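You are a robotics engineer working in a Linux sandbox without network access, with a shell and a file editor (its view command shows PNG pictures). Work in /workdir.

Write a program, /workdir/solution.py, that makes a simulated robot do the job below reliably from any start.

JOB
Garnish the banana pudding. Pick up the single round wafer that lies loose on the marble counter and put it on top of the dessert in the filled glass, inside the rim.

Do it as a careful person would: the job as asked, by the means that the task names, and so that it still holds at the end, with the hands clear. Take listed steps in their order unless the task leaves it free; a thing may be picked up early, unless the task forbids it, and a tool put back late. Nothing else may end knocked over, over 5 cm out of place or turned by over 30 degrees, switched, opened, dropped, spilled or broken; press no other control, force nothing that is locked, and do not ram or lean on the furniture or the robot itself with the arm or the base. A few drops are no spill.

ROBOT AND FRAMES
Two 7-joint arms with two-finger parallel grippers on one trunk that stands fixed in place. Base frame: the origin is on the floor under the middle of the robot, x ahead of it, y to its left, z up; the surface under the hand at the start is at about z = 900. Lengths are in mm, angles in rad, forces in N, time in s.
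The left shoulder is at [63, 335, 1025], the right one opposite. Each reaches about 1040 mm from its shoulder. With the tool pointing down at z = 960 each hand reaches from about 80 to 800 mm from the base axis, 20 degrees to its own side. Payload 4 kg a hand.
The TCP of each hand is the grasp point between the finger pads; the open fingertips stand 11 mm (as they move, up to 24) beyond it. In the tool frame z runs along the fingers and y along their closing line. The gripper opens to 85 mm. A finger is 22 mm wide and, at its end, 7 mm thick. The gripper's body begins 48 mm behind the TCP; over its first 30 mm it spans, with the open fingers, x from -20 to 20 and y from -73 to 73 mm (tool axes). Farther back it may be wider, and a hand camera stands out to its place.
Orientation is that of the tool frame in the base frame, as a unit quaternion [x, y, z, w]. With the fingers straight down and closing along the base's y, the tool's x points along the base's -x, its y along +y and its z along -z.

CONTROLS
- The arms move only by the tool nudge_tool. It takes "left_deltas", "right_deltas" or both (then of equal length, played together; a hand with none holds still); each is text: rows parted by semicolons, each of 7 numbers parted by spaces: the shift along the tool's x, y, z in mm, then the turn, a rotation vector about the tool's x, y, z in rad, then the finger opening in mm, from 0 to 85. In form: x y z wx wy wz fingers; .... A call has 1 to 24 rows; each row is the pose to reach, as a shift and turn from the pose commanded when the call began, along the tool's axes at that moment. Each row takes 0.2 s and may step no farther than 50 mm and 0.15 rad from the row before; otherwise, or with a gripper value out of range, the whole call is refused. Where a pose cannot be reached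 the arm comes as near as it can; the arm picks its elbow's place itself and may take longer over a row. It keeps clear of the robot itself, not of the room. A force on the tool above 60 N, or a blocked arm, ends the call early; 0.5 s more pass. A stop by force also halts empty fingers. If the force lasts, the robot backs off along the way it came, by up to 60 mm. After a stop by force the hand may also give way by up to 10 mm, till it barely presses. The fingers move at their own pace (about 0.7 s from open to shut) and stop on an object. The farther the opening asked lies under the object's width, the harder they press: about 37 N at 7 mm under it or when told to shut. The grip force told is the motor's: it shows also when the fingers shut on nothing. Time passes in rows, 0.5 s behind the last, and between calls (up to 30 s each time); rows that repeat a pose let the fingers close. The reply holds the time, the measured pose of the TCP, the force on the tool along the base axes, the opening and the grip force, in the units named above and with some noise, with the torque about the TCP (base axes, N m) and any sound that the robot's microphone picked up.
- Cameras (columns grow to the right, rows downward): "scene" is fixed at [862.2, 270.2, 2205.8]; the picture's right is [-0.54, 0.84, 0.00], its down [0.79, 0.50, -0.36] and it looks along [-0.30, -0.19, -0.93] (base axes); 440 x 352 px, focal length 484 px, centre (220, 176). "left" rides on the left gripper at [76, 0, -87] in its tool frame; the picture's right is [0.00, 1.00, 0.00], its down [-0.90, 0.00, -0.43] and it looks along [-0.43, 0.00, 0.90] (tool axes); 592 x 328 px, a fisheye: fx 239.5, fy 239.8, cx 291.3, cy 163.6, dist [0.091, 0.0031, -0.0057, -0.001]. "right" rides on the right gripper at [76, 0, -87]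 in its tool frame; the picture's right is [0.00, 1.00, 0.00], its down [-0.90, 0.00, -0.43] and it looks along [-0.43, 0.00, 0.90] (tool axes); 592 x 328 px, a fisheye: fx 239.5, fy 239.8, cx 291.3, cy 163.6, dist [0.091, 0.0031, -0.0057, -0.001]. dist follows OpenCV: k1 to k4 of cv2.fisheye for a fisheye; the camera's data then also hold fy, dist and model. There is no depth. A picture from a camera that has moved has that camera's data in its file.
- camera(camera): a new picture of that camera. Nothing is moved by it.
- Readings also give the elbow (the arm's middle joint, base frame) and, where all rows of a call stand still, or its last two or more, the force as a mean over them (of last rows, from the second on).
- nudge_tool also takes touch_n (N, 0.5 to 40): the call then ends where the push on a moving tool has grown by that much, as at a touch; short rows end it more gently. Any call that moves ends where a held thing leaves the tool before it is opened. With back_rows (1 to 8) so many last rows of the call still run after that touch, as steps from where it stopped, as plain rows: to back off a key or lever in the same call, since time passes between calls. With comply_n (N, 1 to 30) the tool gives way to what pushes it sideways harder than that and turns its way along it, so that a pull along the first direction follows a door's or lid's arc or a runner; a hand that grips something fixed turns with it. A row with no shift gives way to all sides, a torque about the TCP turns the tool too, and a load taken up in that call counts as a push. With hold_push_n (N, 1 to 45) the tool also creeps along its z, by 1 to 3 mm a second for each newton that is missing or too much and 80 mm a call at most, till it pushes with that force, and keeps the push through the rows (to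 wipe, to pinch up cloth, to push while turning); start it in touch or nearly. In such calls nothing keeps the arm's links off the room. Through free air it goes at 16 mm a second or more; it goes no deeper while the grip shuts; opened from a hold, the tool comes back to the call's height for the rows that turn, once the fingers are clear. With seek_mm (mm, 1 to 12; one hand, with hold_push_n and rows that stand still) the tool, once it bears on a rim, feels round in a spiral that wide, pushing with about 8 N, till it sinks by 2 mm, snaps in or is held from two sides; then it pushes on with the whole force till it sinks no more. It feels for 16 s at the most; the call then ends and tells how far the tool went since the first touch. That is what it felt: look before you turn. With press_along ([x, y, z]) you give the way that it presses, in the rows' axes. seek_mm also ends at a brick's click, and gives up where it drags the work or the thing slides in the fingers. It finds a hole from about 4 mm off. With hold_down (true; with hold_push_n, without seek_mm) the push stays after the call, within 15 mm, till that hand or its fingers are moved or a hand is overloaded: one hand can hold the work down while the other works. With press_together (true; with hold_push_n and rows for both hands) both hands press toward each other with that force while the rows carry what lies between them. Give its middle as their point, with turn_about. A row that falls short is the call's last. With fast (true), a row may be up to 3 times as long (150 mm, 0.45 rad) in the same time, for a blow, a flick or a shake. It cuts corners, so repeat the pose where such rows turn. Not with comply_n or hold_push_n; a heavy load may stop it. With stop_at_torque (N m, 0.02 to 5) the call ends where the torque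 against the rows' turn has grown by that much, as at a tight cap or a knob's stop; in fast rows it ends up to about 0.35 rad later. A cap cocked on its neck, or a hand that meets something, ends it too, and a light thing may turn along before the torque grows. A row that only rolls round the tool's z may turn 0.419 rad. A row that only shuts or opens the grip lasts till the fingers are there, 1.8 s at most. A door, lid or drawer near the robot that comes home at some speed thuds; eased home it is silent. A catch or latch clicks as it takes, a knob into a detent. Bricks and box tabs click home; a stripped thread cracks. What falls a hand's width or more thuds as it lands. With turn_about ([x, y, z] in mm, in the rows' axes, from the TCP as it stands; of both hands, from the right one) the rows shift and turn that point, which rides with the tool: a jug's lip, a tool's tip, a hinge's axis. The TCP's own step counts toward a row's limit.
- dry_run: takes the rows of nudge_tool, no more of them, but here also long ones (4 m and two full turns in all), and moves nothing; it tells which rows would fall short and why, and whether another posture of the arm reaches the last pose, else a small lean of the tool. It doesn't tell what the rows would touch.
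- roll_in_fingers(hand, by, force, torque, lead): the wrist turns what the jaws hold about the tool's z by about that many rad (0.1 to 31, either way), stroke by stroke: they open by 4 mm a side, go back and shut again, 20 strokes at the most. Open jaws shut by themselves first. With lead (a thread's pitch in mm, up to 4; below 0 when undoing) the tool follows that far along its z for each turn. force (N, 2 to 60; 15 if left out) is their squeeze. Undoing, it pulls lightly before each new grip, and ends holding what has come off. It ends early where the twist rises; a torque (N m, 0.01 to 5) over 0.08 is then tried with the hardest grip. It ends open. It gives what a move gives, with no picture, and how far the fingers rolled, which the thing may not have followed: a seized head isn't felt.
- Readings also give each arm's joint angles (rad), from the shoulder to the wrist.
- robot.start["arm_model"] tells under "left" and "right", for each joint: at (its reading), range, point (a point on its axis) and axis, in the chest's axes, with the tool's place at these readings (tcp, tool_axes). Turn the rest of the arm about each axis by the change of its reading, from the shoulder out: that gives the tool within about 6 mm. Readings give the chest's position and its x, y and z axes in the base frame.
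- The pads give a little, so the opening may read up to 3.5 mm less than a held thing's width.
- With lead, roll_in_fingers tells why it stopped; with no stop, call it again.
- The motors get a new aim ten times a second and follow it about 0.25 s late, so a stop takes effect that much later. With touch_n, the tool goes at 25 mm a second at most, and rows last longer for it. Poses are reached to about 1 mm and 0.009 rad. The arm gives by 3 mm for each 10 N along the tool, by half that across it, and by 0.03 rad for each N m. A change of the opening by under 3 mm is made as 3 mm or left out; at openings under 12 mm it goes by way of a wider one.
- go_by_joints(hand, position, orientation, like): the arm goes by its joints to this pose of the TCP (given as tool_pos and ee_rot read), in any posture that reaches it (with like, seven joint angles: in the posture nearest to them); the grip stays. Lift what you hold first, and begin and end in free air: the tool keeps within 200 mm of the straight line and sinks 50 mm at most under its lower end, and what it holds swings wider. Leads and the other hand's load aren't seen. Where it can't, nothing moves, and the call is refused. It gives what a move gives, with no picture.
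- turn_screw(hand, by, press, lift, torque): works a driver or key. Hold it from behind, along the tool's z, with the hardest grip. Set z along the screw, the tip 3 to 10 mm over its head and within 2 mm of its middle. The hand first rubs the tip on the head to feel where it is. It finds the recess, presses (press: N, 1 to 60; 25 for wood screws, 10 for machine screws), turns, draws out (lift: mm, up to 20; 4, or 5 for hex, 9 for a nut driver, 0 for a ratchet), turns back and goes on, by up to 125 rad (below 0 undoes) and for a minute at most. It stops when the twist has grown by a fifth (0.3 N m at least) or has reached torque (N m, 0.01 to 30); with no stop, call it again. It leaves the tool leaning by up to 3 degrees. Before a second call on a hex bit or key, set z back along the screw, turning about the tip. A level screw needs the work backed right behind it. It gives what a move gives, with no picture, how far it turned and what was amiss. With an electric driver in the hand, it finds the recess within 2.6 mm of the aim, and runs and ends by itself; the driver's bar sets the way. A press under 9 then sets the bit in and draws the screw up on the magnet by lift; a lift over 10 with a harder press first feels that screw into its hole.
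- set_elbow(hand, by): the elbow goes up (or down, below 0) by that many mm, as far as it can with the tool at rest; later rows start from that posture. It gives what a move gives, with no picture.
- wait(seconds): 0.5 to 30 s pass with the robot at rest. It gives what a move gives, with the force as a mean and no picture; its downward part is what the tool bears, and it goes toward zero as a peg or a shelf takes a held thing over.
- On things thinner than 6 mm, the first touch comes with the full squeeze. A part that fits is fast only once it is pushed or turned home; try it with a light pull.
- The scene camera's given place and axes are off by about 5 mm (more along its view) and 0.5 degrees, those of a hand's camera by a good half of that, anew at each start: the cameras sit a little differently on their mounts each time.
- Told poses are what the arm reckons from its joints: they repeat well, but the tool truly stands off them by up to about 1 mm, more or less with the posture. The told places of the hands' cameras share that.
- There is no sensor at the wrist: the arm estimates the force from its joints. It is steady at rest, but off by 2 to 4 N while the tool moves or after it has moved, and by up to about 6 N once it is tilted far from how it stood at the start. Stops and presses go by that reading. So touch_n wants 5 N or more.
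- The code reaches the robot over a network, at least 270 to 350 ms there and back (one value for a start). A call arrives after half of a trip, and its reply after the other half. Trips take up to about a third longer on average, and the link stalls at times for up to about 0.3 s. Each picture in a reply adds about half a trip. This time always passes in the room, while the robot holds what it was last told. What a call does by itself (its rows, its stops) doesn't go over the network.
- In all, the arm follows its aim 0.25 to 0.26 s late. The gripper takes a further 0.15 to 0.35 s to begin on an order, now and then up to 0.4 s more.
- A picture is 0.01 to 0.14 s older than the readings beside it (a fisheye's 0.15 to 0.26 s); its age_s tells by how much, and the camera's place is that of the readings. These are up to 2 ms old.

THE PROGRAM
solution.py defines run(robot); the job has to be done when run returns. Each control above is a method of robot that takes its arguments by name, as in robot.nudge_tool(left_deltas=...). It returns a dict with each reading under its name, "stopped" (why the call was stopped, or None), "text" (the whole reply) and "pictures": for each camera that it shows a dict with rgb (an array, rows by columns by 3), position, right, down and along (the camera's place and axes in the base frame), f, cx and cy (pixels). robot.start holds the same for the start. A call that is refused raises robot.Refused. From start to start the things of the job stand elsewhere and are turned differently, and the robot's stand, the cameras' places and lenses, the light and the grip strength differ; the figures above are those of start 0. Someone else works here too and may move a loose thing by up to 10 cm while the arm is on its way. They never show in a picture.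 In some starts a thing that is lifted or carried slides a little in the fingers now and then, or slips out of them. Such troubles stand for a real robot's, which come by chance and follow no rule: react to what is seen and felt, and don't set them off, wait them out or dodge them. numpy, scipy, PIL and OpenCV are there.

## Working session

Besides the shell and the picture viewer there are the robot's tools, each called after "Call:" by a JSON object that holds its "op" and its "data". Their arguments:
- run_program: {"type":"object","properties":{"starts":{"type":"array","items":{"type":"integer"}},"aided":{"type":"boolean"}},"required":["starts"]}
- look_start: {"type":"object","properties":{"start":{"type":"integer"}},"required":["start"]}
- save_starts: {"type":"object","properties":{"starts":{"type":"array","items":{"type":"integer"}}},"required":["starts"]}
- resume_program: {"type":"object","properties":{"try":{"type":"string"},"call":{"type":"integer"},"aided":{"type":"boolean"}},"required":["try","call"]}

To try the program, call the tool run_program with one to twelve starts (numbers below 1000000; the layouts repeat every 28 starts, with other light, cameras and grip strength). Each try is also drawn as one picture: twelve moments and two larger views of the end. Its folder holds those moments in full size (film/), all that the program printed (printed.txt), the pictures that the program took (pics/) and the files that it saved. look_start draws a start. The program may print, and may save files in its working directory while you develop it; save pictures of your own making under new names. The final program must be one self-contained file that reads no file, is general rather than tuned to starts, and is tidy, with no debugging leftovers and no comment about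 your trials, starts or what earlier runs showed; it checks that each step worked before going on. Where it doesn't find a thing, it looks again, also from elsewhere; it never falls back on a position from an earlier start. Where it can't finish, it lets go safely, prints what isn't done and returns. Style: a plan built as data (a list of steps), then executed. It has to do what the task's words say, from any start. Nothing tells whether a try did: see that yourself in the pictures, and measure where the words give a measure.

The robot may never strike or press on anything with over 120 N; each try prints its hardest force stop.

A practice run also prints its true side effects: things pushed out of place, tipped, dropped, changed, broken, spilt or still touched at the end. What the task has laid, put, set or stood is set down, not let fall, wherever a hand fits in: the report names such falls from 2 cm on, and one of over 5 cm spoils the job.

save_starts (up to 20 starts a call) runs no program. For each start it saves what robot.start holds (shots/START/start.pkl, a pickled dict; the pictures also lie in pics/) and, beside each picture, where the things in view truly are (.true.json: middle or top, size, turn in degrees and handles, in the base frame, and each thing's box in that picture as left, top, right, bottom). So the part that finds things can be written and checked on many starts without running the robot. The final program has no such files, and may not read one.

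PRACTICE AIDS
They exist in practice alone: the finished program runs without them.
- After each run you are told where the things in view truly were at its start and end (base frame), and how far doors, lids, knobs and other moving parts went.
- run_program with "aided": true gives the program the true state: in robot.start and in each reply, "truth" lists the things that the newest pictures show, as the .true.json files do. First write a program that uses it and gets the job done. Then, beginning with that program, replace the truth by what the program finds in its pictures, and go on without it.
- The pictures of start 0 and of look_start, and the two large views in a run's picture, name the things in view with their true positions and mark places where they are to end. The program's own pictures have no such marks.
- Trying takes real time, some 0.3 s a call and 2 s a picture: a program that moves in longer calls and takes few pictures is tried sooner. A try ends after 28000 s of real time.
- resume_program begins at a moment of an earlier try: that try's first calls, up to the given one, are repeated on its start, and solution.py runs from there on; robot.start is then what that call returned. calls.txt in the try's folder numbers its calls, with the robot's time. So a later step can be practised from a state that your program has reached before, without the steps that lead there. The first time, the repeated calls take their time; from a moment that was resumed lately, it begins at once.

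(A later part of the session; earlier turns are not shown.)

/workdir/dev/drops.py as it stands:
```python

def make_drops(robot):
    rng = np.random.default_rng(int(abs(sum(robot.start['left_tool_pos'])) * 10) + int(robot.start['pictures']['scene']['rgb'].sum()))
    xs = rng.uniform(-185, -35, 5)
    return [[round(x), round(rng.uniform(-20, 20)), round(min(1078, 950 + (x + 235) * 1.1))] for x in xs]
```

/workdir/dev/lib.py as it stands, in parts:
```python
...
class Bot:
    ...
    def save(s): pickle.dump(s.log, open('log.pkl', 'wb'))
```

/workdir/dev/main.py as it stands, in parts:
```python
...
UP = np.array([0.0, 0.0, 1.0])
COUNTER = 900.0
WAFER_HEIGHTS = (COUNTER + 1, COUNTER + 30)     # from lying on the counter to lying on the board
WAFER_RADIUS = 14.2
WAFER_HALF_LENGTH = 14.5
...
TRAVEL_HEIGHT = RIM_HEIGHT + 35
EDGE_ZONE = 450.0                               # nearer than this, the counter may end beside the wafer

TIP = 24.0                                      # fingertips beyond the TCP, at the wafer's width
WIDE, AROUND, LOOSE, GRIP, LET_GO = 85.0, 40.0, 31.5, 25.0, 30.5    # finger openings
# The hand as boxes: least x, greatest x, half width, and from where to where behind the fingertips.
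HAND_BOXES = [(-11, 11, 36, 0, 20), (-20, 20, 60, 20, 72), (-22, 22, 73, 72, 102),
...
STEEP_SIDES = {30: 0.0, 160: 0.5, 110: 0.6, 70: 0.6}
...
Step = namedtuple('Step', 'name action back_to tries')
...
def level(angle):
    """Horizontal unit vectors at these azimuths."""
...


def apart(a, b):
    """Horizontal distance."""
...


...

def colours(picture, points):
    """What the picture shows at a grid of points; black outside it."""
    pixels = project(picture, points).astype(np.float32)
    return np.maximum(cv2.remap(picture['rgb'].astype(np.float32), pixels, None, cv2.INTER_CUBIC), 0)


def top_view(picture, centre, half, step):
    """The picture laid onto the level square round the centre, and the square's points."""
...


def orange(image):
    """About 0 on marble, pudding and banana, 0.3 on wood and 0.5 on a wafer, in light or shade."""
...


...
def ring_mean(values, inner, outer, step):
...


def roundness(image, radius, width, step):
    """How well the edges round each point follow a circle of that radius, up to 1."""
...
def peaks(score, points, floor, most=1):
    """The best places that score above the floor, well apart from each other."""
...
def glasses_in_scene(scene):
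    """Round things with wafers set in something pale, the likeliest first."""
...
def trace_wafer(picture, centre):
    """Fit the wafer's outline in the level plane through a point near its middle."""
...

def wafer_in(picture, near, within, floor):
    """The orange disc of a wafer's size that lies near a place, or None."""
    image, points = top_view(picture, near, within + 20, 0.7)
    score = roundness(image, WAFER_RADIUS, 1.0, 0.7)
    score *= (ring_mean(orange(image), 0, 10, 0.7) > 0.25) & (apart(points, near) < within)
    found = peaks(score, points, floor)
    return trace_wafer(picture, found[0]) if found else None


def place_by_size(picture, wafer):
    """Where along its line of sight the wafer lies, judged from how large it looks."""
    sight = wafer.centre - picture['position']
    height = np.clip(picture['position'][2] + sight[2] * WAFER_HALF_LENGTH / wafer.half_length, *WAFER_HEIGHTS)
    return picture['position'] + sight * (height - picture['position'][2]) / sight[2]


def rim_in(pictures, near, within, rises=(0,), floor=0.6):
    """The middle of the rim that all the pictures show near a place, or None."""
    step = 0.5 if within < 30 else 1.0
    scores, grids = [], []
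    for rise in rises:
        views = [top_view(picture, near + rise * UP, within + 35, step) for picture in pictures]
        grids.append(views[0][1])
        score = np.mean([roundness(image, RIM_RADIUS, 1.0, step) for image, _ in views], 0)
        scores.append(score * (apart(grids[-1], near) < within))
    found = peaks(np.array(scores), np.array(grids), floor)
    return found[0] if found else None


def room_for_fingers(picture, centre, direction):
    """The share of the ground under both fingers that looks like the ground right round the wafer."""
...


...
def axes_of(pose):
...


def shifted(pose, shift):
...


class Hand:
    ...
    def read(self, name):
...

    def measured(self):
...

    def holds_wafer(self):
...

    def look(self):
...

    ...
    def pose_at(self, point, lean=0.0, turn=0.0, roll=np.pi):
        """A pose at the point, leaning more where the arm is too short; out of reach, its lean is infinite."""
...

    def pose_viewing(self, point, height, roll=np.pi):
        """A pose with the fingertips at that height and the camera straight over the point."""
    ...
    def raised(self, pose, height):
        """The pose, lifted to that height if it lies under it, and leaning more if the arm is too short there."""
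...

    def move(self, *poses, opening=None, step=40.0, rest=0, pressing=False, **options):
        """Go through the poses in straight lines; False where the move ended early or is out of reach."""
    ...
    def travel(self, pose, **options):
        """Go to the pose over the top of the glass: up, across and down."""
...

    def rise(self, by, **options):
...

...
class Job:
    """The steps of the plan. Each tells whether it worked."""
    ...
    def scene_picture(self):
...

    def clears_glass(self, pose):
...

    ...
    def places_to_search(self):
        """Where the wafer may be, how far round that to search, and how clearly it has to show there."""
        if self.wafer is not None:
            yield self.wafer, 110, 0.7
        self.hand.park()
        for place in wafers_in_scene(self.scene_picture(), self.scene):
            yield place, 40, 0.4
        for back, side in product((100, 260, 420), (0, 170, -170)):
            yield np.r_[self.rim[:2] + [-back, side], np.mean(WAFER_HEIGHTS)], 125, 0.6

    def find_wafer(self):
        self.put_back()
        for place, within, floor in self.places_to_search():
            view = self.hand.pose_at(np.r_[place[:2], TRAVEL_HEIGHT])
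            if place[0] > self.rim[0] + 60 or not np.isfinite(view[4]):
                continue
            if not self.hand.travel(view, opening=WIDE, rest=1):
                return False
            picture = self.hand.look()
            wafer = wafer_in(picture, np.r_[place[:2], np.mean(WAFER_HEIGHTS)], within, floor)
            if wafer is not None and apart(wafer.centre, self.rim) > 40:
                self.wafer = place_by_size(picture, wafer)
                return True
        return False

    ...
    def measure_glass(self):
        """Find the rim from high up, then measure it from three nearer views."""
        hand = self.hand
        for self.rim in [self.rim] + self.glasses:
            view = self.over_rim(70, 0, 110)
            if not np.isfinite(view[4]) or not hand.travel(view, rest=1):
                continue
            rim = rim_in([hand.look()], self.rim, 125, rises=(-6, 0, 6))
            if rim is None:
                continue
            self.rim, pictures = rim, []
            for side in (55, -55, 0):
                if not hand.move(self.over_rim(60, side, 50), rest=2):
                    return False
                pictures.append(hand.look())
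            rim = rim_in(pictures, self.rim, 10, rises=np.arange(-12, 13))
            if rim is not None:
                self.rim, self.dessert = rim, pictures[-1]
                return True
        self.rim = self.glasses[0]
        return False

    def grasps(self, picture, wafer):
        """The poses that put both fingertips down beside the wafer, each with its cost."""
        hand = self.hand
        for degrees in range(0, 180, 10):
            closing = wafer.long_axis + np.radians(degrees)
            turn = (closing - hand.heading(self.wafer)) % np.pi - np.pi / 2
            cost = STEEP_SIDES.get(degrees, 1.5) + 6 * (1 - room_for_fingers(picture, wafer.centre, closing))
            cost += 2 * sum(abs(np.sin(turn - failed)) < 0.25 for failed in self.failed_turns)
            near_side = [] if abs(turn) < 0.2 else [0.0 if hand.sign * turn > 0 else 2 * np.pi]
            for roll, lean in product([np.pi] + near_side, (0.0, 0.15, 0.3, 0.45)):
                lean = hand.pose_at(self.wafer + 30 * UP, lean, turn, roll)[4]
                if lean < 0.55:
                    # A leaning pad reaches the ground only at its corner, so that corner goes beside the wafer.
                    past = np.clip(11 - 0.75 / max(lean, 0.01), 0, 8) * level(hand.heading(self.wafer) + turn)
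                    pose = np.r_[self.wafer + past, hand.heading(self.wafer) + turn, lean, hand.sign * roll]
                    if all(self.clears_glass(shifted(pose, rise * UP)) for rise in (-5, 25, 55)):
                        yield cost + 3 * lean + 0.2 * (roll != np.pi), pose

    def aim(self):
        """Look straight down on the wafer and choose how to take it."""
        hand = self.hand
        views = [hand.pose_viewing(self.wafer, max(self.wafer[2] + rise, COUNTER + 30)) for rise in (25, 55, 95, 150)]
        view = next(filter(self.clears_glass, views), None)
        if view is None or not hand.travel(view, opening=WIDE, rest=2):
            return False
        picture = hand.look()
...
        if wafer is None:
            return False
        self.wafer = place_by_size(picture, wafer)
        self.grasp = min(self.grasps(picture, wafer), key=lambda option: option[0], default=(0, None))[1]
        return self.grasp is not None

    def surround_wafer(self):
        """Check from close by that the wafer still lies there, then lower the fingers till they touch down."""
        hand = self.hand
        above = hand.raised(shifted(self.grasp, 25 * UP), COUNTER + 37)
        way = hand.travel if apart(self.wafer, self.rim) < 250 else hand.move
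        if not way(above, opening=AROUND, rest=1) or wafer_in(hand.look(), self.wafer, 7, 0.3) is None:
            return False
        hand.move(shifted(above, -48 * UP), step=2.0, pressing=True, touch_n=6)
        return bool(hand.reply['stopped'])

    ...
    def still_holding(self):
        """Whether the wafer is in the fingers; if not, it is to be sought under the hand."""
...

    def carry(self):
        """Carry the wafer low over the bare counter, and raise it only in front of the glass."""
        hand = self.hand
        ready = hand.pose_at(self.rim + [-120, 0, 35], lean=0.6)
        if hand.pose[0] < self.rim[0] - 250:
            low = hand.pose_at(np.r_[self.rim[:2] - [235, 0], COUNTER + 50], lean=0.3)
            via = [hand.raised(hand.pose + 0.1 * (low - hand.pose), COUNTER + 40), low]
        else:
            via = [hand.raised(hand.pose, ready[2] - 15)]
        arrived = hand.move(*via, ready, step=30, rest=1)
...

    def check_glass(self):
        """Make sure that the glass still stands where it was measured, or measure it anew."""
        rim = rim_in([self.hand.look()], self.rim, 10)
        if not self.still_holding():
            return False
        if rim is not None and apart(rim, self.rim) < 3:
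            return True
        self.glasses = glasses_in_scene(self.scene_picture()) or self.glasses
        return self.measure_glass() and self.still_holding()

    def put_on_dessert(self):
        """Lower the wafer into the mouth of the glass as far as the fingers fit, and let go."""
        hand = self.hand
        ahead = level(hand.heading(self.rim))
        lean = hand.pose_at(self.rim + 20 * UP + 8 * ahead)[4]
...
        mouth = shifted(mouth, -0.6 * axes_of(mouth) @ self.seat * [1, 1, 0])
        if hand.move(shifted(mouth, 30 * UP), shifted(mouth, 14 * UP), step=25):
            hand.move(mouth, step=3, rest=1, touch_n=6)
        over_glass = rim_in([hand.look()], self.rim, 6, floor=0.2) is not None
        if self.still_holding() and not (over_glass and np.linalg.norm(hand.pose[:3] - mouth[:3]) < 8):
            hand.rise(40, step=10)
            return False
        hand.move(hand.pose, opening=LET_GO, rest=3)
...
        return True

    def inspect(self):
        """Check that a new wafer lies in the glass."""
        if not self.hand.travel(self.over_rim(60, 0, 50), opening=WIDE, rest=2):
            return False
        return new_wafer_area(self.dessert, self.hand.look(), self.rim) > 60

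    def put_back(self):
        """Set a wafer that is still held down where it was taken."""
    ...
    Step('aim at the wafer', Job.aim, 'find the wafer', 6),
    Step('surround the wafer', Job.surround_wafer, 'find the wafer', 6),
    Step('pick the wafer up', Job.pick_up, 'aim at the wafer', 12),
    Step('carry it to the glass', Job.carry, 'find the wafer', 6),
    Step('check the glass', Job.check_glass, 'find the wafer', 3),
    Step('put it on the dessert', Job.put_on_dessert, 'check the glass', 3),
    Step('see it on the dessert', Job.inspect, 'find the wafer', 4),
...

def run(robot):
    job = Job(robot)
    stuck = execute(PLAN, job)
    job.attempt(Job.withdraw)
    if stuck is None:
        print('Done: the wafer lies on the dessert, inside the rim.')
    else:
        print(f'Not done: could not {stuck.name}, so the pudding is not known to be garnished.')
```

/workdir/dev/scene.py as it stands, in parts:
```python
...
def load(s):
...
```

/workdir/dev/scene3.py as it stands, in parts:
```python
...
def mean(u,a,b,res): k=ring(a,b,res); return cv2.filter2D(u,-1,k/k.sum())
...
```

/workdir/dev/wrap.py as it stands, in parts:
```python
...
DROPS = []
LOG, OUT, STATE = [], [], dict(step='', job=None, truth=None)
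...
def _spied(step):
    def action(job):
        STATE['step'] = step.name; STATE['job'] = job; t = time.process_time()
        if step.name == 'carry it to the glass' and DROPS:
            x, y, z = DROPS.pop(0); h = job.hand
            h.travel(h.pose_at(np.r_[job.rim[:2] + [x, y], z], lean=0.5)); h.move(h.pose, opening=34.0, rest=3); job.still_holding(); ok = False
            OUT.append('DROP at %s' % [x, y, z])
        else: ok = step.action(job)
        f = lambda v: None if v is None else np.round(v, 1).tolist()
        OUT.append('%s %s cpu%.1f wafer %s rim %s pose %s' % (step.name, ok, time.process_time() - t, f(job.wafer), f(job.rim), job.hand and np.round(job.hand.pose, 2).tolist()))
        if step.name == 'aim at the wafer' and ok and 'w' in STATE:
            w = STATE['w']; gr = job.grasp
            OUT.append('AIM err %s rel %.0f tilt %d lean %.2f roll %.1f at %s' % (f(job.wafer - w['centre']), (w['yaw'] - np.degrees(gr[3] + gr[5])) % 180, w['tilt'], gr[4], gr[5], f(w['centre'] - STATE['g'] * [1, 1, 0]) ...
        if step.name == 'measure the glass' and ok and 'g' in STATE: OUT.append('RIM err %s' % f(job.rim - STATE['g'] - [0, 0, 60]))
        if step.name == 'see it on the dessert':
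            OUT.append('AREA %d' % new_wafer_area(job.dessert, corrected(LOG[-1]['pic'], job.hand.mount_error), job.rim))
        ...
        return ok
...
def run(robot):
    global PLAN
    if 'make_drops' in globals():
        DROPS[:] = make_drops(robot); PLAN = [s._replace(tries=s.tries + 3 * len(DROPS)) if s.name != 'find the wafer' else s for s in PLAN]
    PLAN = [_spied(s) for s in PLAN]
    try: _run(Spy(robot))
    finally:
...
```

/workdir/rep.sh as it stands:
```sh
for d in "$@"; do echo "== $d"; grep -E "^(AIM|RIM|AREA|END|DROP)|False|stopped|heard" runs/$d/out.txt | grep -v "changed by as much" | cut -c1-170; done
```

```bash
cd /workdir && for s in 11 19; do echo "=== $s"; grep -A32 "^DROP" runs/019_start$s/out.txt | cut -c1-165 | head -48; done
```

```text
=== 11
DROP at [-171, 4, 1021]
carry it to the glass False cpu0.0 wafer [694.1, 24.8, 915.5] rim [866.5, 22.0, 1041.0] pose [694.14, 24.84, 1020.79, -0.45, 0.5, 3.14]
  go t79.8 [688.2, 27.2, 1097.9] w85.1 g0.1 Fz-1 q4 0.37 q7 -0.19  
  pic 14 left g [865.  23. 980.] w ([670.0, -132.0, 904.0], -16.0, 180)
  go t84.6 [298.6, 398.7, 1222.5] w85.1 g0.1 Fz-1 q4 1.39 q7 0.99  
  pic 15 scene g [865.  23. 980.] w ([670.0, -132.0, 904.0], -16.0, 180)
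  go t90.2 [668.4, -125.8, 1097.6] w85.1 g0.2 Fz-2 q4 0.35 q7 -0.14  
  pic 16 left g [865.  23. 980.] w ([670.0, -132.0, 904.0], -16.0, 180)
find the wafer True cpu0.2 wafer [672.5, -133.7, 908.8] rim [866.5, 22.0, 1041.0] pose [676.0, -132.0, 1075.0, -0.65, 0.43, 3.14]
  go t93.5 [618.2, -93.1, 958.5] w85.1 g0.1 Fz-1 q4 0.40 q7 -0.16  
  pic 17 left g [865.  23. 980.] w ([670.0, -132.0, 904.0], -16.0, 180)
aim at the wafer True cpu0.1 wafer [671.6, -133.5, 907.2] rim [866.5, 22.0, 1041.0] pose [619.86, -94.08, 933.8, -0.66, 0.07, 3.14]
AIM err [1.6, -1.5, 3.2] rel 9 tilt 180 lean 0.26 roll 3.1 at [-195.0, -155.0, 904.0]
  go t97.5 [674.1, -132.5, 960.1] w40.3 g0.1 Fz-2 q4 0.36 q7 -0.35  
  pic 18 left g [865.  23. 980.] w ([670.0, -132.0, 904.0], -16.0, 180)
  go t101.3 [673.3, -132.8, 941.4] w40.3 g0.5 Fz1 q4 0.44 q7 -0.38 stopped in row 13 (left hand): the force on the tool changed by as much as was a 
surround the wafer True cpu0.0 wafer [671.6, -133.5, 907.2] rim [866.5, 22.0, 1041.0] pose [678.56, -136.75, 918.32, -0.65, 0.28, 3.35]
  go t103.0 [674.1, -133.2, 944.5] w31.7 g0.0 Fz-1 q4 0.43 q7 -0.36  
  go t104.6 [672.9, -133.3, 941.5] w31.7 g0.0 Fz2 q4 0.45 q7 -0.39  
  go t106.5 [673.6, -132.2, 941.4] w25.7 g0.4 Fz2 q4 0.46 q7 -0.39  
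  go t107.9 [673.3, -132.7, 943.8] w40.9 g0.2 Fz-2 q4 0.46 q7 -0.38  
  go t109.3 [673.0, -133.2, 974.0] w40.9 g0.1 Fz-1 q4 0.33 q7 -0.33  
pick the wafer up False cpu0.0 wafer [671.6, -133.5, 907.2] rim [866.5, 22.0, 1041.0] pose [678.56, -136.75, 951.12, -0.65, 0.28, 3.35]
  go t112.9 [617.0, -91.9, 955.9] w85.1 g0.1 Fz-2 q4 0.36 q7 -0.14  
  pic 19 left g [865.  23. 980.] w ([670.0, -132.0, 904.0], -16.0, 180)
aim at the wafer True cpu0.1 wafer [671.7, -133.4, 906.8] rim [866.5, 22.0, 1041.0] pose [618.06, -93.17, 932.15, -0.66, 0.06, 3.14]
AIM err [1.7, -1.4, 2.8] rel 168 tilt 180 lean 0.31 roll 3.1 at [-195.0, -155.0, 904.0]
  go t117.3 [673.6, -128.9, 959.8] w39.9 g0.1 Fz1 q4 0.50 q7 -0.76  
  pic 20 left g [865.  23. 980.] w ([670.0, -132.0, 904.0], -16.0, 180)
  go t123.0 [674.5, -129.5, 928.0] w39.9 g0.8 Fz0 q4 0.58 q7 -0.80 stopped in row 21 (left hand): the force on the tool changed by as much as was a 
surround the wafer True cpu0.0 wafer [671.7, -133.4, 906.8] rim [866.5, 22.0, 1041.0] pose [680.27, -133.84, 905.11, -0.65, 0.31, 3.71]
  go t124.6 [673.8, -129.6, 930.3] w32.0 g0.0 Fz-1 q4 0.61 q7 -0.80  
  go t126.3 [673.5, -130.4, 928.3] w32.0 g0.1 Fz2 q4 0.62 q7 -0.80  
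=== 19
DROP at [-44, -16, 1078]
carry it to the glass False cpu0.0 wafer [719.5, 7.0, 915.5] rim [763.5, 23.0, 1041.0] pose [719.5, 7.0, 1078.0, -0.46, 0.5, 3.14]
  go t74.0 [712.3, 10.7, 1097.2] w85.2 g0.0 Fz2 q4 0.41 q7 0.01  
  pic 14 left g [765.  23. 980.] w ([655.0, -55.0, 924.0], -56.0, 0)
find the wafer True cpu0.1 wafer [655.9, -54.2, 927.3] rim [763.5, 23.0, 1041.0] pose [719.5, 7.0, 1075.0, -0.46, 0.34, 3.14]
  go t77.5 [590.1, -12.1, 976.3] w85.2 g0.0 Fz-1 q4 0.76 q7 -0.01  
  pic 15 left g [765.  23. 980.] w ([655.0, -55.0, 924.0], -56.0, 0)
aim at the wafer True cpu0.1 wafer [653.4, -55.4, 914.9] rim [763.5, 23.0, 1041.0] pose [590.68, -11.94, 952.28, -0.58, 0.0, 3.14]
AIM err [-1.6, -0.4, -9.1] rel 141 tilt 0 lean 0.10 roll 3.1 at [-110.0, -78.0, 924.0]
  go t81.4 [654.0, -55.9, 963.9] w40.0 g0.1 Fz-0 q4 0.39 q7 -0.29  
  pic 16 left g [765.  23. 980.] w ([655.0, -55.0, 924.0], -56.0, 0)
  go t85.4 [654.4, -55.6, 943.4] w40.0 g0.1 Fz1 q4 0.47 q7 -0.29 stopped in row 14 (left hand): the force on the tool changed by as much as was a 
surround the wafer True cpu0.0 wafer [653.4, -55.4, 914.9] rim [763.5, 23.0, 1041.0] pose [656.7, -56.38, 919.52, -0.3, 0.1, 3.14]
  go t86.9 [655.0, -55.7, 945.7] w32.0 g0.0 Fz-0 q4 0.43 q7 -0.29  
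  go t88.5 [654.6, -55.8, 944.2] w32.0 g0.1 Fz4 q4 0.45 q7 -0.29  
  go t90.5 [655.0, -56.2, 945.6] w25.6 g1.5 Fz5 q4 0.46 q7 -0.29  
  go t91.9 [654.5, -56.2, 946.1] w40.4 g0.0 Fz-0 q4 0.46 q7 -0.29  
  go t93.3 [654.4, -54.6, 976.4] w40.4 g0.1 Fz0 q4 0.37 q7 -0.28  
pick the wafer up False cpu0.0 wafer [653.4, -55.4, 914.9] rim [763.5, 23.0, 1041.0] pose [656.7, -56.38, 952.32, -0.58, 0.11, 3.42]
  go t96.9 [588.0, -13.1, 964.0] w85.2 g0.0 Fz0 q4 0.81 q7 -0.01  
  pic 17 left g [765.  23. 980.] w ([654.0, -56.0, 924.0], -56.0, 0)
aim at the wafer True cpu0.1 wafer [653.6, -56.8, 914.0] rim [763.5, 23.0, 1041.0] pose [588.29, -12.97, 939.86, -0.58, 0.0, 3.14]
AIM err [-0.4, -0.8, -10.0] rel 158 tilt 0 lean 0.10 roll 3.1 at [-111.0, -79.0, 924.0]
  go t100.6 [654.8, -57.9, 962.7] w39.6 g0.2 Fz0 q4 0.37 q7 0.01  
  pic 18 left g [765.  23. 980.] w ([654.0, -56.0, 924.0], -56.0, 0)
  go t104.6 [654.6, -56.8, 943.4] w39.6 g0.0 Fz1 q4 0.46 q7 0.01 stopped in row 14 (left hand): the force on the tool changed by as much as was a 
surround the wafer True cpu0.0 wafer [653.6, -56.8, 914.0] rim [763.5, 23.0, 1041.0] pose [656.57, -58.06, 919.51, -0.6, 0.1, 3.14]
  go t106.2 [654.5, -57.3, 945.9] w31.6 g0.1 Fz-0 q4 0.48 q7 0.01  
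  go t107.8 [654.2, -57.2, 944.3] w31.6 g0.2 Fz3 q4 0.49 q7 0.01  
  go t109.8 [654.6, -56.7, 944.8] w26.0 g4.3 Fz5 q4 0.47 q7 0.01  
  go t111.1 [654.6, -56.5, 946.3] w39.6 g0.0 Fz1 q4 0.47 q7 0.01  
  go t112.3 [654.1, -57.0, 975.3] w39.6 g0.0 Fz-2 q4 0.40 q7 0.01  
pick the wafer up False cpu0.0 wafer [653.6, -56.8, 914.0] rim [763.5, 23.0, 1041.0] pose [656.57, -58.06, 952.31, -0.58, 0.12, 3.13]
```

```bash
cd /workdir && for s in 15 20; do echo "=== $s"; grep -E "^(DROP|AIM|find|aim|pick|surr|  pic)" runs/019_start$s/out.txt | sed -n '12,44p' | cut -c1-150; done
```

```text
=== 15
  pic 11 right g [815. -77. 980.] w ([473.0, -82.0, 904.0], 60.0, 0)
find the wafer True cpu0.1 wafer [474.8, -80.6, 901.0] rim [816.0, -76.5, 1041.0] pose [474.46, -80.79, 1075.0, 0.55, 0.0, -3.14]
  pic 12 right g [815. -77. 980.] w ([473.0, -82.0, 904.0], 60.0, 0)
aim at the wafer True cpu0.1 wafer [474.4, -80.7, 901.5] rim [816.0, -76.5, 1041.0] pose [409.42, -119.51, 930.0, 0.55, 0.0, -3.14]
AIM err [1.4, 1.3, -2.5] rel 37 tilt 0 lean 0.00 roll -3.1 at [-342.0, -5.0, 904.0]
  pic 13 right g [815. -77. 980.] w ([473.0, -82.0, 904.0], 60.0, 0)
surround the wafer True cpu0.0 wafer [474.4, -80.7, 901.5] rim [816.0, -76.5, 1041.0] pose [474.04, -80.64, 898.6, 0.39, 0.0, -3.14]
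pick the wafer up True cpu0.0 wafer [474.4, -80.7, 901.5] rim [816.0, -76.5, 1041.0] pose [474.04, -80.64, 910.6, 0.39, 0.0, -3.14]
DROP at [-63, 2, 1078]
  pic 14 right g [815. -77. 980.] w ([662.0, -172.0, 924.0], 21.0, 0)
find the wafer True cpu0.1 wafer [662.6, -171.9, 918.8] rim [816.0, -76.5, 1041.0] pose [614.92, -77.58, 1075.0, 0.43, 0.0, -3.14]
  pic 15 right g [815. -77. 980.] w ([662.0, -172.0, 924.0], 21.0, 0)
aim at the wafer True cpu0.1 wafer [662.9, -170.9, 918.6] rim [816.0, -76.5, 1041.0] pose [588.91, -190.61, 943.77, 0.26, 0.0, -3.14]
AIM err [0.9, 1.1, -5.4] rel 177 tilt 0 lean 0.00 roll -3.1 at [-153.0, -95.0, 924.0]
  pic 16 right g [815. -77. 980.] w ([662.0, -172.0, 924.0], 21.0, 0)
surround the wafer True cpu0.0 wafer [662.9, -170.9, 918.6] rim [816.0, -76.5, 1041.0] pose [663.31, -170.95, 918.6, 0.43, 0.0, -3.14]
pick the wafer up True cpu0.0 wafer [662.9, -170.9, 918.6] rim [816.0, -76.5, 1041.0] pose [663.31, -170.95, 930.6, 0.43, 0.0, -3.14]
DROP at [-116, -19, 1078]
  pic 17 right g [815. -77. 980.] w ([700.0, -209.0, 933.0], -18.0, 46)
  pic 18 scene g [815. -77. 980.] w ([700.0, -209.0, 933.0], -18.0, 46)
  pic 19 right g [815. -77. 980.] w ([700.0, -209.0, 933.0], -18.0, 46)
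  pic 20 right g [815. -77. 980.] w ([700.0, -209.0, 933.0], -18.0, 46)
  pic 21 right g [815. -77. 980.] w ([700.0, -209.0, 933.0], -18.0, 46)
  pic 22 right g [815. -77. 980.] w ([700.0, -209.0, 933.0], -18.0, 46)
  pic 23 right g [815. -77. 980.] w ([700.0, -209.0, 933.0], -18.0, 46)
  pic 24 right g [815. -77. 980.] w ([700.0, -209.0, 933.0], -18.0, 46)
  pic 25 right g [815. -77. 980.] w ([700.0, -209.0, 933.0], -18.0, 46)
  pic 26 right g [815. -77. 980.] w ([700.0, -209.0, 933.0], -18.0, 46)
  pic 27 right g [815. -77. 980.] w ([700.0, -209.0, 933.0], -18.0, 46)
  pic 28 right g [815. -77. 980.] w ([700.0, -209.0, 933.0], -18.0, 46)
find the wafer False cpu0.7 wafer [663.6, -171.6, 915.5] rim [816.0, -76.5, 1041.0] pose [396.0, -246.5, 1075.0, 0.24, 0.0, -3.14]
  pic 29 right g [815. -77. 980.] w ([700.0, -209.0, 933.0], -18.0, 46)
  pic 30 scene g [815. -77. 980.] w ([700.0, -209.0, 933.0], -18.0, 46)
=== 20
  pic 11 right g [815. -27. 980.] w ([439.0, 204.0, 904.0], 168.0, 0)
find the wafer True cpu0.1 wafer [439.5, 205.3, 901.3] rim [814.0, -27.0, 1041.0] pose [438.95, 204.45, 1075.0, 0.96, 0.13, -3.14]
  pic 12 right g [815. -27. 980.] w ([439.0, 204.0, 904.0], 168.0, 0)
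aim at the wafer True cpu0.1 wafer [439.0, 204.3, 901.8] rim [814.0, -27.0, 1041.0] pose [395.54, 143.03, 930.0, 0.96, 0.0, -3.14]
AIM err [-0.0, 0.3, -2.2] rel 39 tilt 0 lean 0.00 roll -3.1 at [-376.0, 231.0, 904.0]
  pic 13 right g [815. -27. 980.] w ([439.0, 204.0, 904.0], 168.0, 0)
surround the wafer True cpu0.0 wafer [439.0, 204.3, 901.8] rim [814.0, -27.0, 1041.0] pose [439.56, 204.42, 898.4, 2.25, 0.0, -3.14]
pick the wafer up True cpu0.0 wafer [439.0, 204.3, 901.8] rim [814.0, -27.0, 1041.0] pose [447.72, 211.02, 910.4, 2.25, 0.0, -3.14]
DROP at [-64, 19, 1078]
  pic 14 right g [815. -27. 980.] w ([766.0, -3.0, 924.0], 95.0, 180)
find the wafer True cpu0.1 wafer [834.2, -58.4, 930.0] rim [814.0, -27.0, 1041.0] pose [749.15, -8.71, 1075.0, 0.44, 0.41, -3.14]
  pic 15 right g [815. -27. 980.] w ([766.0, -3.0, 924.0], 95.0, 180)
aim at the wafer False cpu0.0 wafer [834.2, -58.4, 930.0] rim [814.0, -27.0, 1041.0] pose [826.95, -60.47, 1080.0, 0.34, 0.55, -3.14]
  pic 16 right g [815. -27. 980.] w ([766.0, -3.0, 924.0], 95.0, 180)
  pic 17 scene g [815. -27. 980.] w ([766.0, -3.0, 924.0], 95.0, 180)
  pic 18 right g [815. -27. 980.] w ([766.0, -3.0, 924.0], 95.0, 180)
find the wafer True cpu0.2 wafer [766.0, -2.5, 930.0] rim [814.0, -27.0, 1041.0] pose [768.0, 12.0, 1075.0, 0.46, 0.47, -3.14]
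  pic 19 right g [815. -27. 980.] w ([766.0, -3.0, 924.0], 95.0, 180)
aim at the wafer False cpu0.1 wafer [765.6, -2.1, 927.5] rim [814.0, -27.0, 1041.0] pose [712.52, -27.27, 955.0, 0.44, 0.14, -3.14]
  pic 20 right g [815. -27. 980.] w ([766.0, -3.0, 924.0], 95.0, 180)
  pic 21 scene g [815. -27. 980.] w ([766.0, -3.0, 924.0], 95.0, 180)
  pic 22 right g [815. -27. 980.] w ([766.0, -3.0, 924.0], 95.0, 180)
find the wafer True cpu0.2 wafer [765.8, -2.2, 930.0] rim [814.0, -27.0, 1041.0] pose [768.0, 12.0, 1075.0, 0.46, 0.47, -3.14]
  pic 23 right g [815. -27. 980.] w ([766.0, -3.0, 924.0], 95.0, 180)
aim at the wafer False cpu0.1 wafer [765.4, -2.4, 927.3] rim [814.0, -27.0, 1041.0] pose [712.27, -26.96, 955.0, 0.44, 0.14, -3.14]
  pic 24 right g [815. -27. 980.] w ([766.0, -3.0, 924.0], 95.0, 180)
  pic 25 scene g [815. -27. 980.] w ([766.0, -3.0, 924.0], 95.0, 180)
  pic 26 right g [815. -27. 980.] w ([766.0, -3.0, 924.0], 95.0, 180)
find the wafer True cpu0.1 wafer [766.0, -2.4, 930.0] rim [814.0, -27.0, 1041.0] pose [768.0, 12.0, 1075.0, 0.46, 0.47, -3.14]
  pic 27 right g [815. -27. 980.] w ([766.0, -3.0, 924.0], 95.0, 180)
aim at the wafer False cpu0.1 wafer [765.4, -2.4, 927.8] rim [814.0, -27.0, 1041.0] pose [712.54, -27.2, 955.0, 0.44, 0.14, -3.14]
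  pic 28 right g [815. -27. 980.] w ([766.0, -3.0, 924.0], 95.0, 180)
  pic 29 scene g [815. -27. 980.] w ([766.0, -3.0, 924.0], 95.0, 180)
```

```bash
cd /workdir && python - <<'EOF'
import pickle
from PIL import Image
import numpy as np
ims=[]
for s,i in ((11,17),(19,15),(20,19),(15,17)):
    L=pickle.load(open('runs/019_start%d/log.pkl'%s,'rb'))
    ims.append(L[i]['pic']['rgb'])
Image.fromarray(np.vstack([np.hstack(ims[:2]),np.hstack(ims[2:])])).save('v/m.png')
EOF
grep -E "^(AIM|surround)|g[0-9.]+ Fz" runs/019_start19/out.txt | grep -E "^AIM|w2[0-9]\.[0-9] " | cut -c1-100 | sed -n '4,34p'
```

```text
  go t70.5 [710.0, 12.7, 1097.3] w27.6 g10.9 Fz-1 q4 0.84 q7 -0.01  
AIM err [-1.6, -0.4, -9.1] rel 141 tilt 0 lean 0.10 roll 3.1 at [-110.0, -78.0, 924.0]
  go t90.5 [655.0, -56.2, 945.6] w25.6 g1.5 Fz5 q4 0.46 q7 -0.29  
AIM err [-0.4, -0.8, -10.0] rel 158 tilt 0 lean 0.10 roll 3.1 at [-111.0, -79.0, 924.0]
  go t109.8 [654.6, -56.7, 944.8] w26.0 g4.3 Fz5 q4 0.47 q7 0.01  
AIM err [-1.1, -0.8, -12.3] rel 6 tilt 0 lean 0.10 roll 3.1 at [-111.0, -79.0, 924.0]
  go t129.1 [652.8, -58.8, 945.0] w26.0 g2.1 Fz4 q4 0.41 q7 0.50  
AIM err [-1.0, -0.8, -9.2] rel 118 tilt 0 lean 0.13 roll 3.1 at [-112.0, -81.0, 924.0]
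  go t147.9 [654.0, -59.1, 956.5] w24.8 g0.0 Fz2 q4 0.42 q7 -0.72  
AIM err [-0.7, -0.6, -8.8] rel 41 tilt 0 lean 0.21 roll 3.1 at [-112.0, -81.0, 924.0]
  go t167.7 [652.3, -60.8, 955.9] w25.6 g0.0 Fz-0 q4 0.38 q7 1.10  
AIM err [-0.7, -0.6, -9.1] rel 22 tilt 0 lean 0.13 roll 3.1 at [-112.0, -81.0, 924.0]
  go t188.5 [653.1, -60.9, 950.1] w25.2 g0.0 Fz0 q4 0.37 q7 0.77  
AIM err [-0.8, -0.7, -7.8] rel 96 tilt 0 lean 0.22 roll 3.1 at [-112.0, -81.0, 924.0]
  go t209.8 [654.2, -59.0, 946.3] w26.0 g3.9 Fz3 q4 0.44 q7 -1.13  
AIM err [-1.3, -0.5, -8.9] rel 144 tilt 0 lean 0.10 roll 3.1 at [-111.0, -82.0, 924.0]
  go t230.2 [654.3, -60.4, 945.9] w25.2 g1.6 Fz5 q4 0.46 q7 -0.25  
AIM err [-0.9, -0.7, -10.2] rel 169 tilt 0 lean 0.10 roll 3.1 at [-111.0, -83.0, 924.0]
  go t250.3 [654.6, -61.4, 947.1] w24.0 g3.2 Fz0 q4 0.44 q7 0.17 stopped in row 4 (left hand): the h
AIM err [-1.4, -1.0, -9.8] rel 178 tilt 0 lean 0.11 roll 3.1 at [-110.0, -83.0, 924.0]
  go t270.2 [656.2, -61.8, 949.9] w24.8 g0.0 Fz0 q4 0.43 q7 0.46 stopped in row 3 (left hand): the h
AIM err [-1.0, -0.7, -10.6] rel 108 tilt 0 lean 0.15 roll 3.1 at [-108.0, -84.0, 924.0]
  go t290.8 [658.7, -62.3, 947.3] w24.4 g0.6 Fz1 q4 0.42 q7 -0.78 stopped in row 4 (left hand): the 
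AIM err [-0.4, -0.5, -9.7] rel 92 tilt 0 lean 0.24 roll 3.1 at [-107.0, -86.0, 924.0]
  go t312.7 [660.1, -63.5, 947.4] w24.8 g0.0 Fz7 q4 0.43 q7 -1.09  
AIM err [-1.2, -0.8, -9.6] rel 17 tilt 0 lean 0.17 roll 3.1 at [-105.0, -86.0, 924.0]
  go t333.8 [659.3, -66.2, 945.8] w25.6 g1.5 Fz4 q4 0.44 q7 0.80  
AIM err [-1.0, -0.9, -9.5] rel 25 tilt 0 lean 0.24 roll 3.1 at [-106.0, -88.0, 924.0]
  go t354.1 [657.7, -68.2, 950.5] w24.8 g0.0 Fz1 q4 0.40 q7 1.07  
AIM err [-1.0, -0.5, -7.2] rel 150 tilt 0 lean 0.12 roll 3.1 at [-106.0, -88.0, 924.0]
  go t375.3 [659.9, -67.3, 945.0] w26.4 g4.8 Fz1 q4 0.41 q7 0.06 stopped in row 4 (left hand): the h
```

View /workdir/v/m.png

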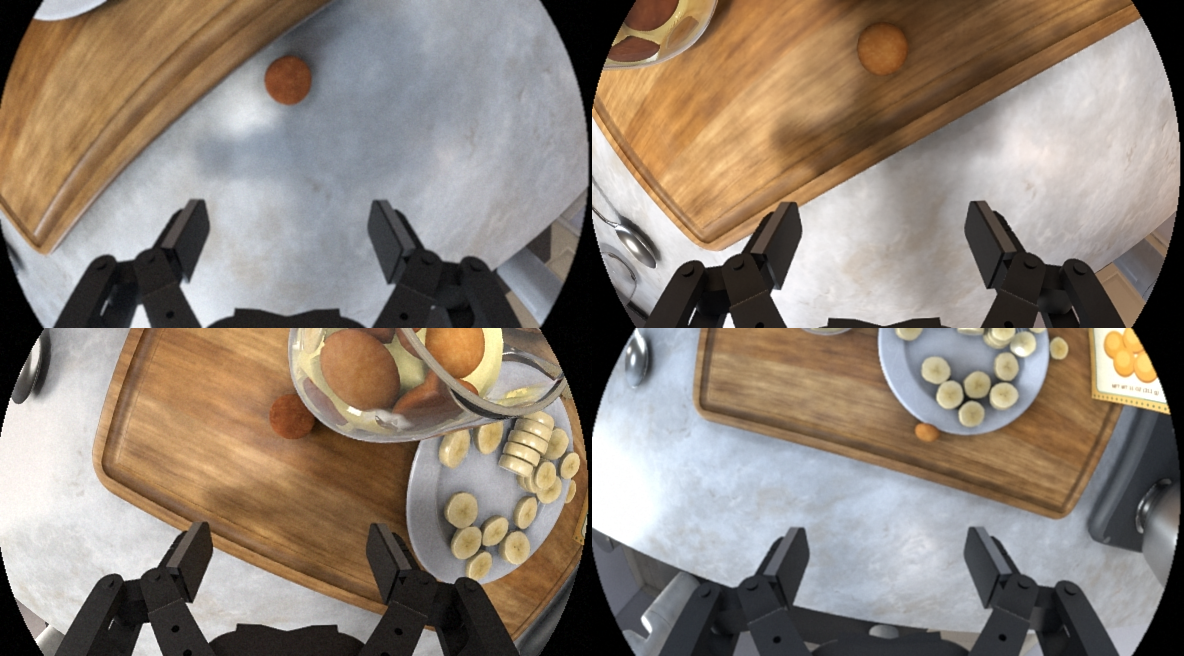

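```bash
cd /workdir && python - <<'EOF'
s = open('dev/main.py').read()
def rep(a, b, n=1):
    global s
    assert s.count(a) == n, (a, s.count(a))
    s = s.replace(a, b)
def between(a, b, new):
    global s
    i, j = s.index(a), s.index(b)
    assert i < j
    s = s[:i] + new + s[j:]
rep('''WIDE, AROUND, LOOSE, GRIP, LET_GO = 85.0, 40.0, 31.5, 25.0, 30.5    # finger openings
''', '''WIDE, AROUND, LOOSE, GRIP, LET_GO, NARROW = 85.0, 40.0, 31.5, 25.0, 30.5, 12.5      # finger openings
''')
rep('''EDGE_ZONE = 450.0                               # nearer than this, the counter may end beside the wafer
''', '''EDGE_ZONE = 450.0                               # nearer than this, the counter may end beside the wafer
STROKE = np.array([-90.0, 0.0, 0.0])            # by which a wafer is drawn out of an awkward place
''')
between('def wafer_in(', 'def place_by_size(', '''def wafer_in(picture, near, within, floor, rim=None):
    """The orange disc of a wafer's size that lies near a place and outside the glass, or None."""
    image, points = top_view(picture, near, within + 20, 0.7)
    score = roundness(image, WAFER_RADIUS, 1.0, 0.7)
    score *= (ring_mean(orange(image), 0, 10, 0.7) > 0.25) & (apart(points, near) < within)
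    if rim is not None:
        score *= apart(at_height(picture, points, rim[2] - 35), rim) > 40
    found = peaks(score, points, floor)
    return trace_wafer(picture, found[0]) if found else None


''')
between('def place_by_size(', 'def rim_in(', '''def place_by_size(picture, wafer):
    """Where along its line of sight the wafer lies, judged from how large it looks."""
    eye = picture['position'][2]
    height = eye + (wafer.centre[2] - eye) * WAFER_HALF_LENGTH / wafer.half_length
    return at_height(picture, wafer.centre, np.clip(height, *WAFER_HEIGHTS))


''')
rep('''def colours(picture, points):''', '''def at_height(picture, points, height):
    """Where the lines of sight through the points pass that height."""
    sight = points - picture['position']
    return picture['position'] + sight * (height - picture['position'][2]) / sight[..., 2:]


def colours(picture, points):''')
rep('''            yield self.wafer, 110, 0.7
''', '''            yield self.wafer, 170, 0.7
''')
rep('''np.mean(WAFER_HEIGHTS)], within, floor)
            if wafer is not None and apart(wafer.centre, self.rim) > 40:
''', '''np.mean(WAFER_HEIGHTS)], within, floor, self.rim)
            if wafer is not None:
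''')
rep('''        hand = self.hand
        for self.rim in [self.rim] + self.glasses:
''', '''        hand = self.hand
        self.put_back()
        for self.rim in [self.rim] + self.glasses:
''')
between('    def grasps(self', '    def surround_wafer(', '''    def grasps(self, picture, wafer):
        """The upright poses that put both fingertips down beside the wafer, each with its cost."""
        hand, heading = self.hand, self.hand.heading(self.wafer)
        if hand.pose_at(self.wafer + 30 * UP + 25 * level(heading))[4] > 0:
            return
        for degrees, cost in STEEP_SIDES.items():
            closing = wafer.long_axis + np.radians(degrees)
            turn = (closing - heading) % np.pi - np.pi / 2
            cost += 8 * (1 - room_for_fingers(picture, wafer.centre, closing))
            cost += 2 * sum(abs(np.sin(turn - failed)) < 0.25 for failed in self.failed_turns)
            pose = hand.pose_at(self.wafer, turn=turn)
            if all(self.clears_glass(shifted(pose, rise * UP)) for rise in (-10, 25, 55)):
                yield cost, pose

    def aim(self):
        """Look straight down on the wafer and choose how to take it; no grasp where it lies awkwardly."""
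        hand = self.hand
        views = [hand.pose_viewing(self.wafer, self.wafer[2] + rise) for rise in (30, 55, 95, 150)]
        view = next(filter(self.clears_glass, views), None)
        if view is None or not hand.travel(view, opening=WIDE, rest=2):
            return False
        picture = hand.look()
        wafer = wafer_in(picture, self.wafer, 22, 0.4)
        if wafer is None:
            return False
        self.wafer = place_by_size(picture, wafer)
        cost, self.grasp = min(self.grasps(picture, wafer), key=lambda option: option[0], default=(0, None))
        if cost > 1 and (self.wafer + STROKE)[0] > EDGE_ZONE:
            self.grasp = None
        return True

    def draw_wafer(self):
        """Lay the fingertips on the wafer and slide it toward the robot."""
        hand = self.hand
        above = hand.pose_at(self.wafer + [13, 0, 40], lean=0.8, turn=-hand.heading(self.wafer))
        if not self.clears_glass(above) or not hand.travel(above, opening=NARROW, rest=1):
            return False
        hand.move(shifted(above, -48 * UP), step=2.0, pressing=True, touch_n=6)
        touch = hand.pose
        if hand.reply['stopped']:
            hand.move(shifted(touch, -2 * UP), shifted(touch, STROKE - 2 * UP), step=6, pressing=True)
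        self.wafer, self.failed_turns = self.wafer + hand.pose[:3] - touch[:3], []
        return hand.rise(30, step=15)

    def free_wafer(self):
        """Where the upright hand cannot take the wafer, draw it into the open."""
        for _ in range(4):
            if self.grasp is None and not (self.draw_wafer() and self.find_wafer() and self.aim()):
                return False
        return self.grasp is not None

''')
between('    def carry(self', '    def inspect(', '''    def carry(self):
        """Carry the wafer low over the bare counter till it is in front of the glass."""
        hand = self.hand
        if hand.pose[0] < self.rim[0] - 215:
            low = hand.pose_at(np.r_[self.rim[:2] - [215, 0], COUNTER + 45], lean=0.2)
            via = [hand.raised(hand.pose + 0.1 * (low - hand.pose), COUNTER + 35), low]
        else:
            via = [hand.raised(hand.pose, COUNTER + 70)]
        arrived = hand.move(*via, step=30)
        return self.still_holding() and arrived

    def check_glass(self):
        """Make sure that the glass still stands where it was measured."""
        now = glasses_in_scene(self.scene_picture())
        before = min(self.glasses, key=lambda place: apart(place, self.rim))
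        if any(apart(place, before) < 7 for place in now):
            return True
        self.glasses = now or self.glasses
        return False

    def put_on_dessert(self):
        """Bring the wafer over the glass, lower it as far as the fingers fit, and let go."""
        hand = self.hand
        ahead = level(hand.heading(self.rim))
        lean = hand.pose_at(self.rim + 20 * UP + 8 * ahead)[4]
        mouth = hand.pose_at(self.rim + 4.5 * UP + 2 * ahead, lean)
        mouth = shifted(mouth, -0.6 * axes_of(mouth) @ self.seat * [1, 1, 0])
        beside = shifted(mouth, 24 * UP + 55 * (hand.pose[:3] - mouth[:3]) * [1, 1, 0] / apart(hand.pose, mouth))
        if hand.holds_wafer() and hand.move(beside, shifted(mouth, 24 * UP), shifted(mouth, 14 * UP)):
            hand.move(mouth, step=3, rest=1, touch_n=6)
        over_glass = rim_in([hand.look()], self.rim, 6, floor=0.2) is not None
        if self.still_holding() and not (over_glass and np.linalg.norm(hand.pose[:3] - mouth[:3]) < 8):
            return False
        hand.move(hand.pose, opening=LET_GO, rest=3)
        hand.rise(25, step=8)
        return True

''')
rep('''    Step('surround the wafer',''', '''    Step('get room for the fingers', Job.free_wafer, 'find the wafer', 4),
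    Step('surround the wafer',''')
rep("Job.check_glass, 'find the wafer', 3)", "Job.check_glass, 'measure the glass', 3)")
rep("Job.put_on_dessert, 'check the glass', 3)", "Job.put_on_dessert, 'measure the glass', 3)")
open('dev/main.py', 'w').write(s)

w = open('dev/wrap.py').read()
i, j = w.index("        if step.name == 'aim at the wafer'"), w.index("        if step.name == 'measure the glass'")
w = w[:i] + '''        if step.name == 'get room for the fingers' and ok and 'w' in STATE:
            w = STATE['w']; gr = job.grasp
            OUT.append('AIM err %s rel %.0f tilt %d at %s' % (f(job.wafer - w['centre']), (w['yaw'] - np.degrees(gr[3] + gr[5])) % 180, w['tilt'], f(w['centre'] - STATE['g'] * [1, 1, 0])))
''' + w[j:]
w = w.replace("def run(robot):\n", '''_draw = Job.draw_wafer
def _drawn(job):
    w = STATE.get('w'); before = job.wafer.copy()
    ok = _draw(job)
    if w: OUT.append('DRAW %s from %s tilt %d err %s stroke %s z %.1f' % (ok, np.round(w['centre'] - STATE['g'] * [1, 1, 0]).tolist(), w['tilt'], np.round(before - w['centre']).tolist(), np.round(job.wafer - before).tolist(), job.hand.pose[2] - 30))
    return ok
Job.draw_wafer = _drawn
def run(robot):
''')
w = w.replace("s.tries + 3 * len(DROPS)) if s.name != 'find the wafer' else s", "s.tries + len(DROPS)) if s.name.startswith('carry') else s")
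open('dev/wrap.py', 'w').write(w)
open('dev/drops.py', 'w').write('''
def make_drops(robot):
    rng = np.random.default_rng(int(abs(sum(robot.start['left_tool_pos'])) * 10) + int(robot.start['pictures']['scene']['rgb'].sum()))
    xs = rng.uniform(-190, -45, 3)
    return [[round(x), round(rng.uniform(-10, 10)), round(min(1070, 945 + (x + 200) * 0.78))] for x in xs]
''')
EOF
sed -i 's/|DROP)/|DROP|DRAW)/' rep.sh
cat dev/main.py dev/wrap.py dev/drops.py > solution.py && python -c "import ast;ast.parse(open('solution.py').read())"
```

```text
(no output)
```

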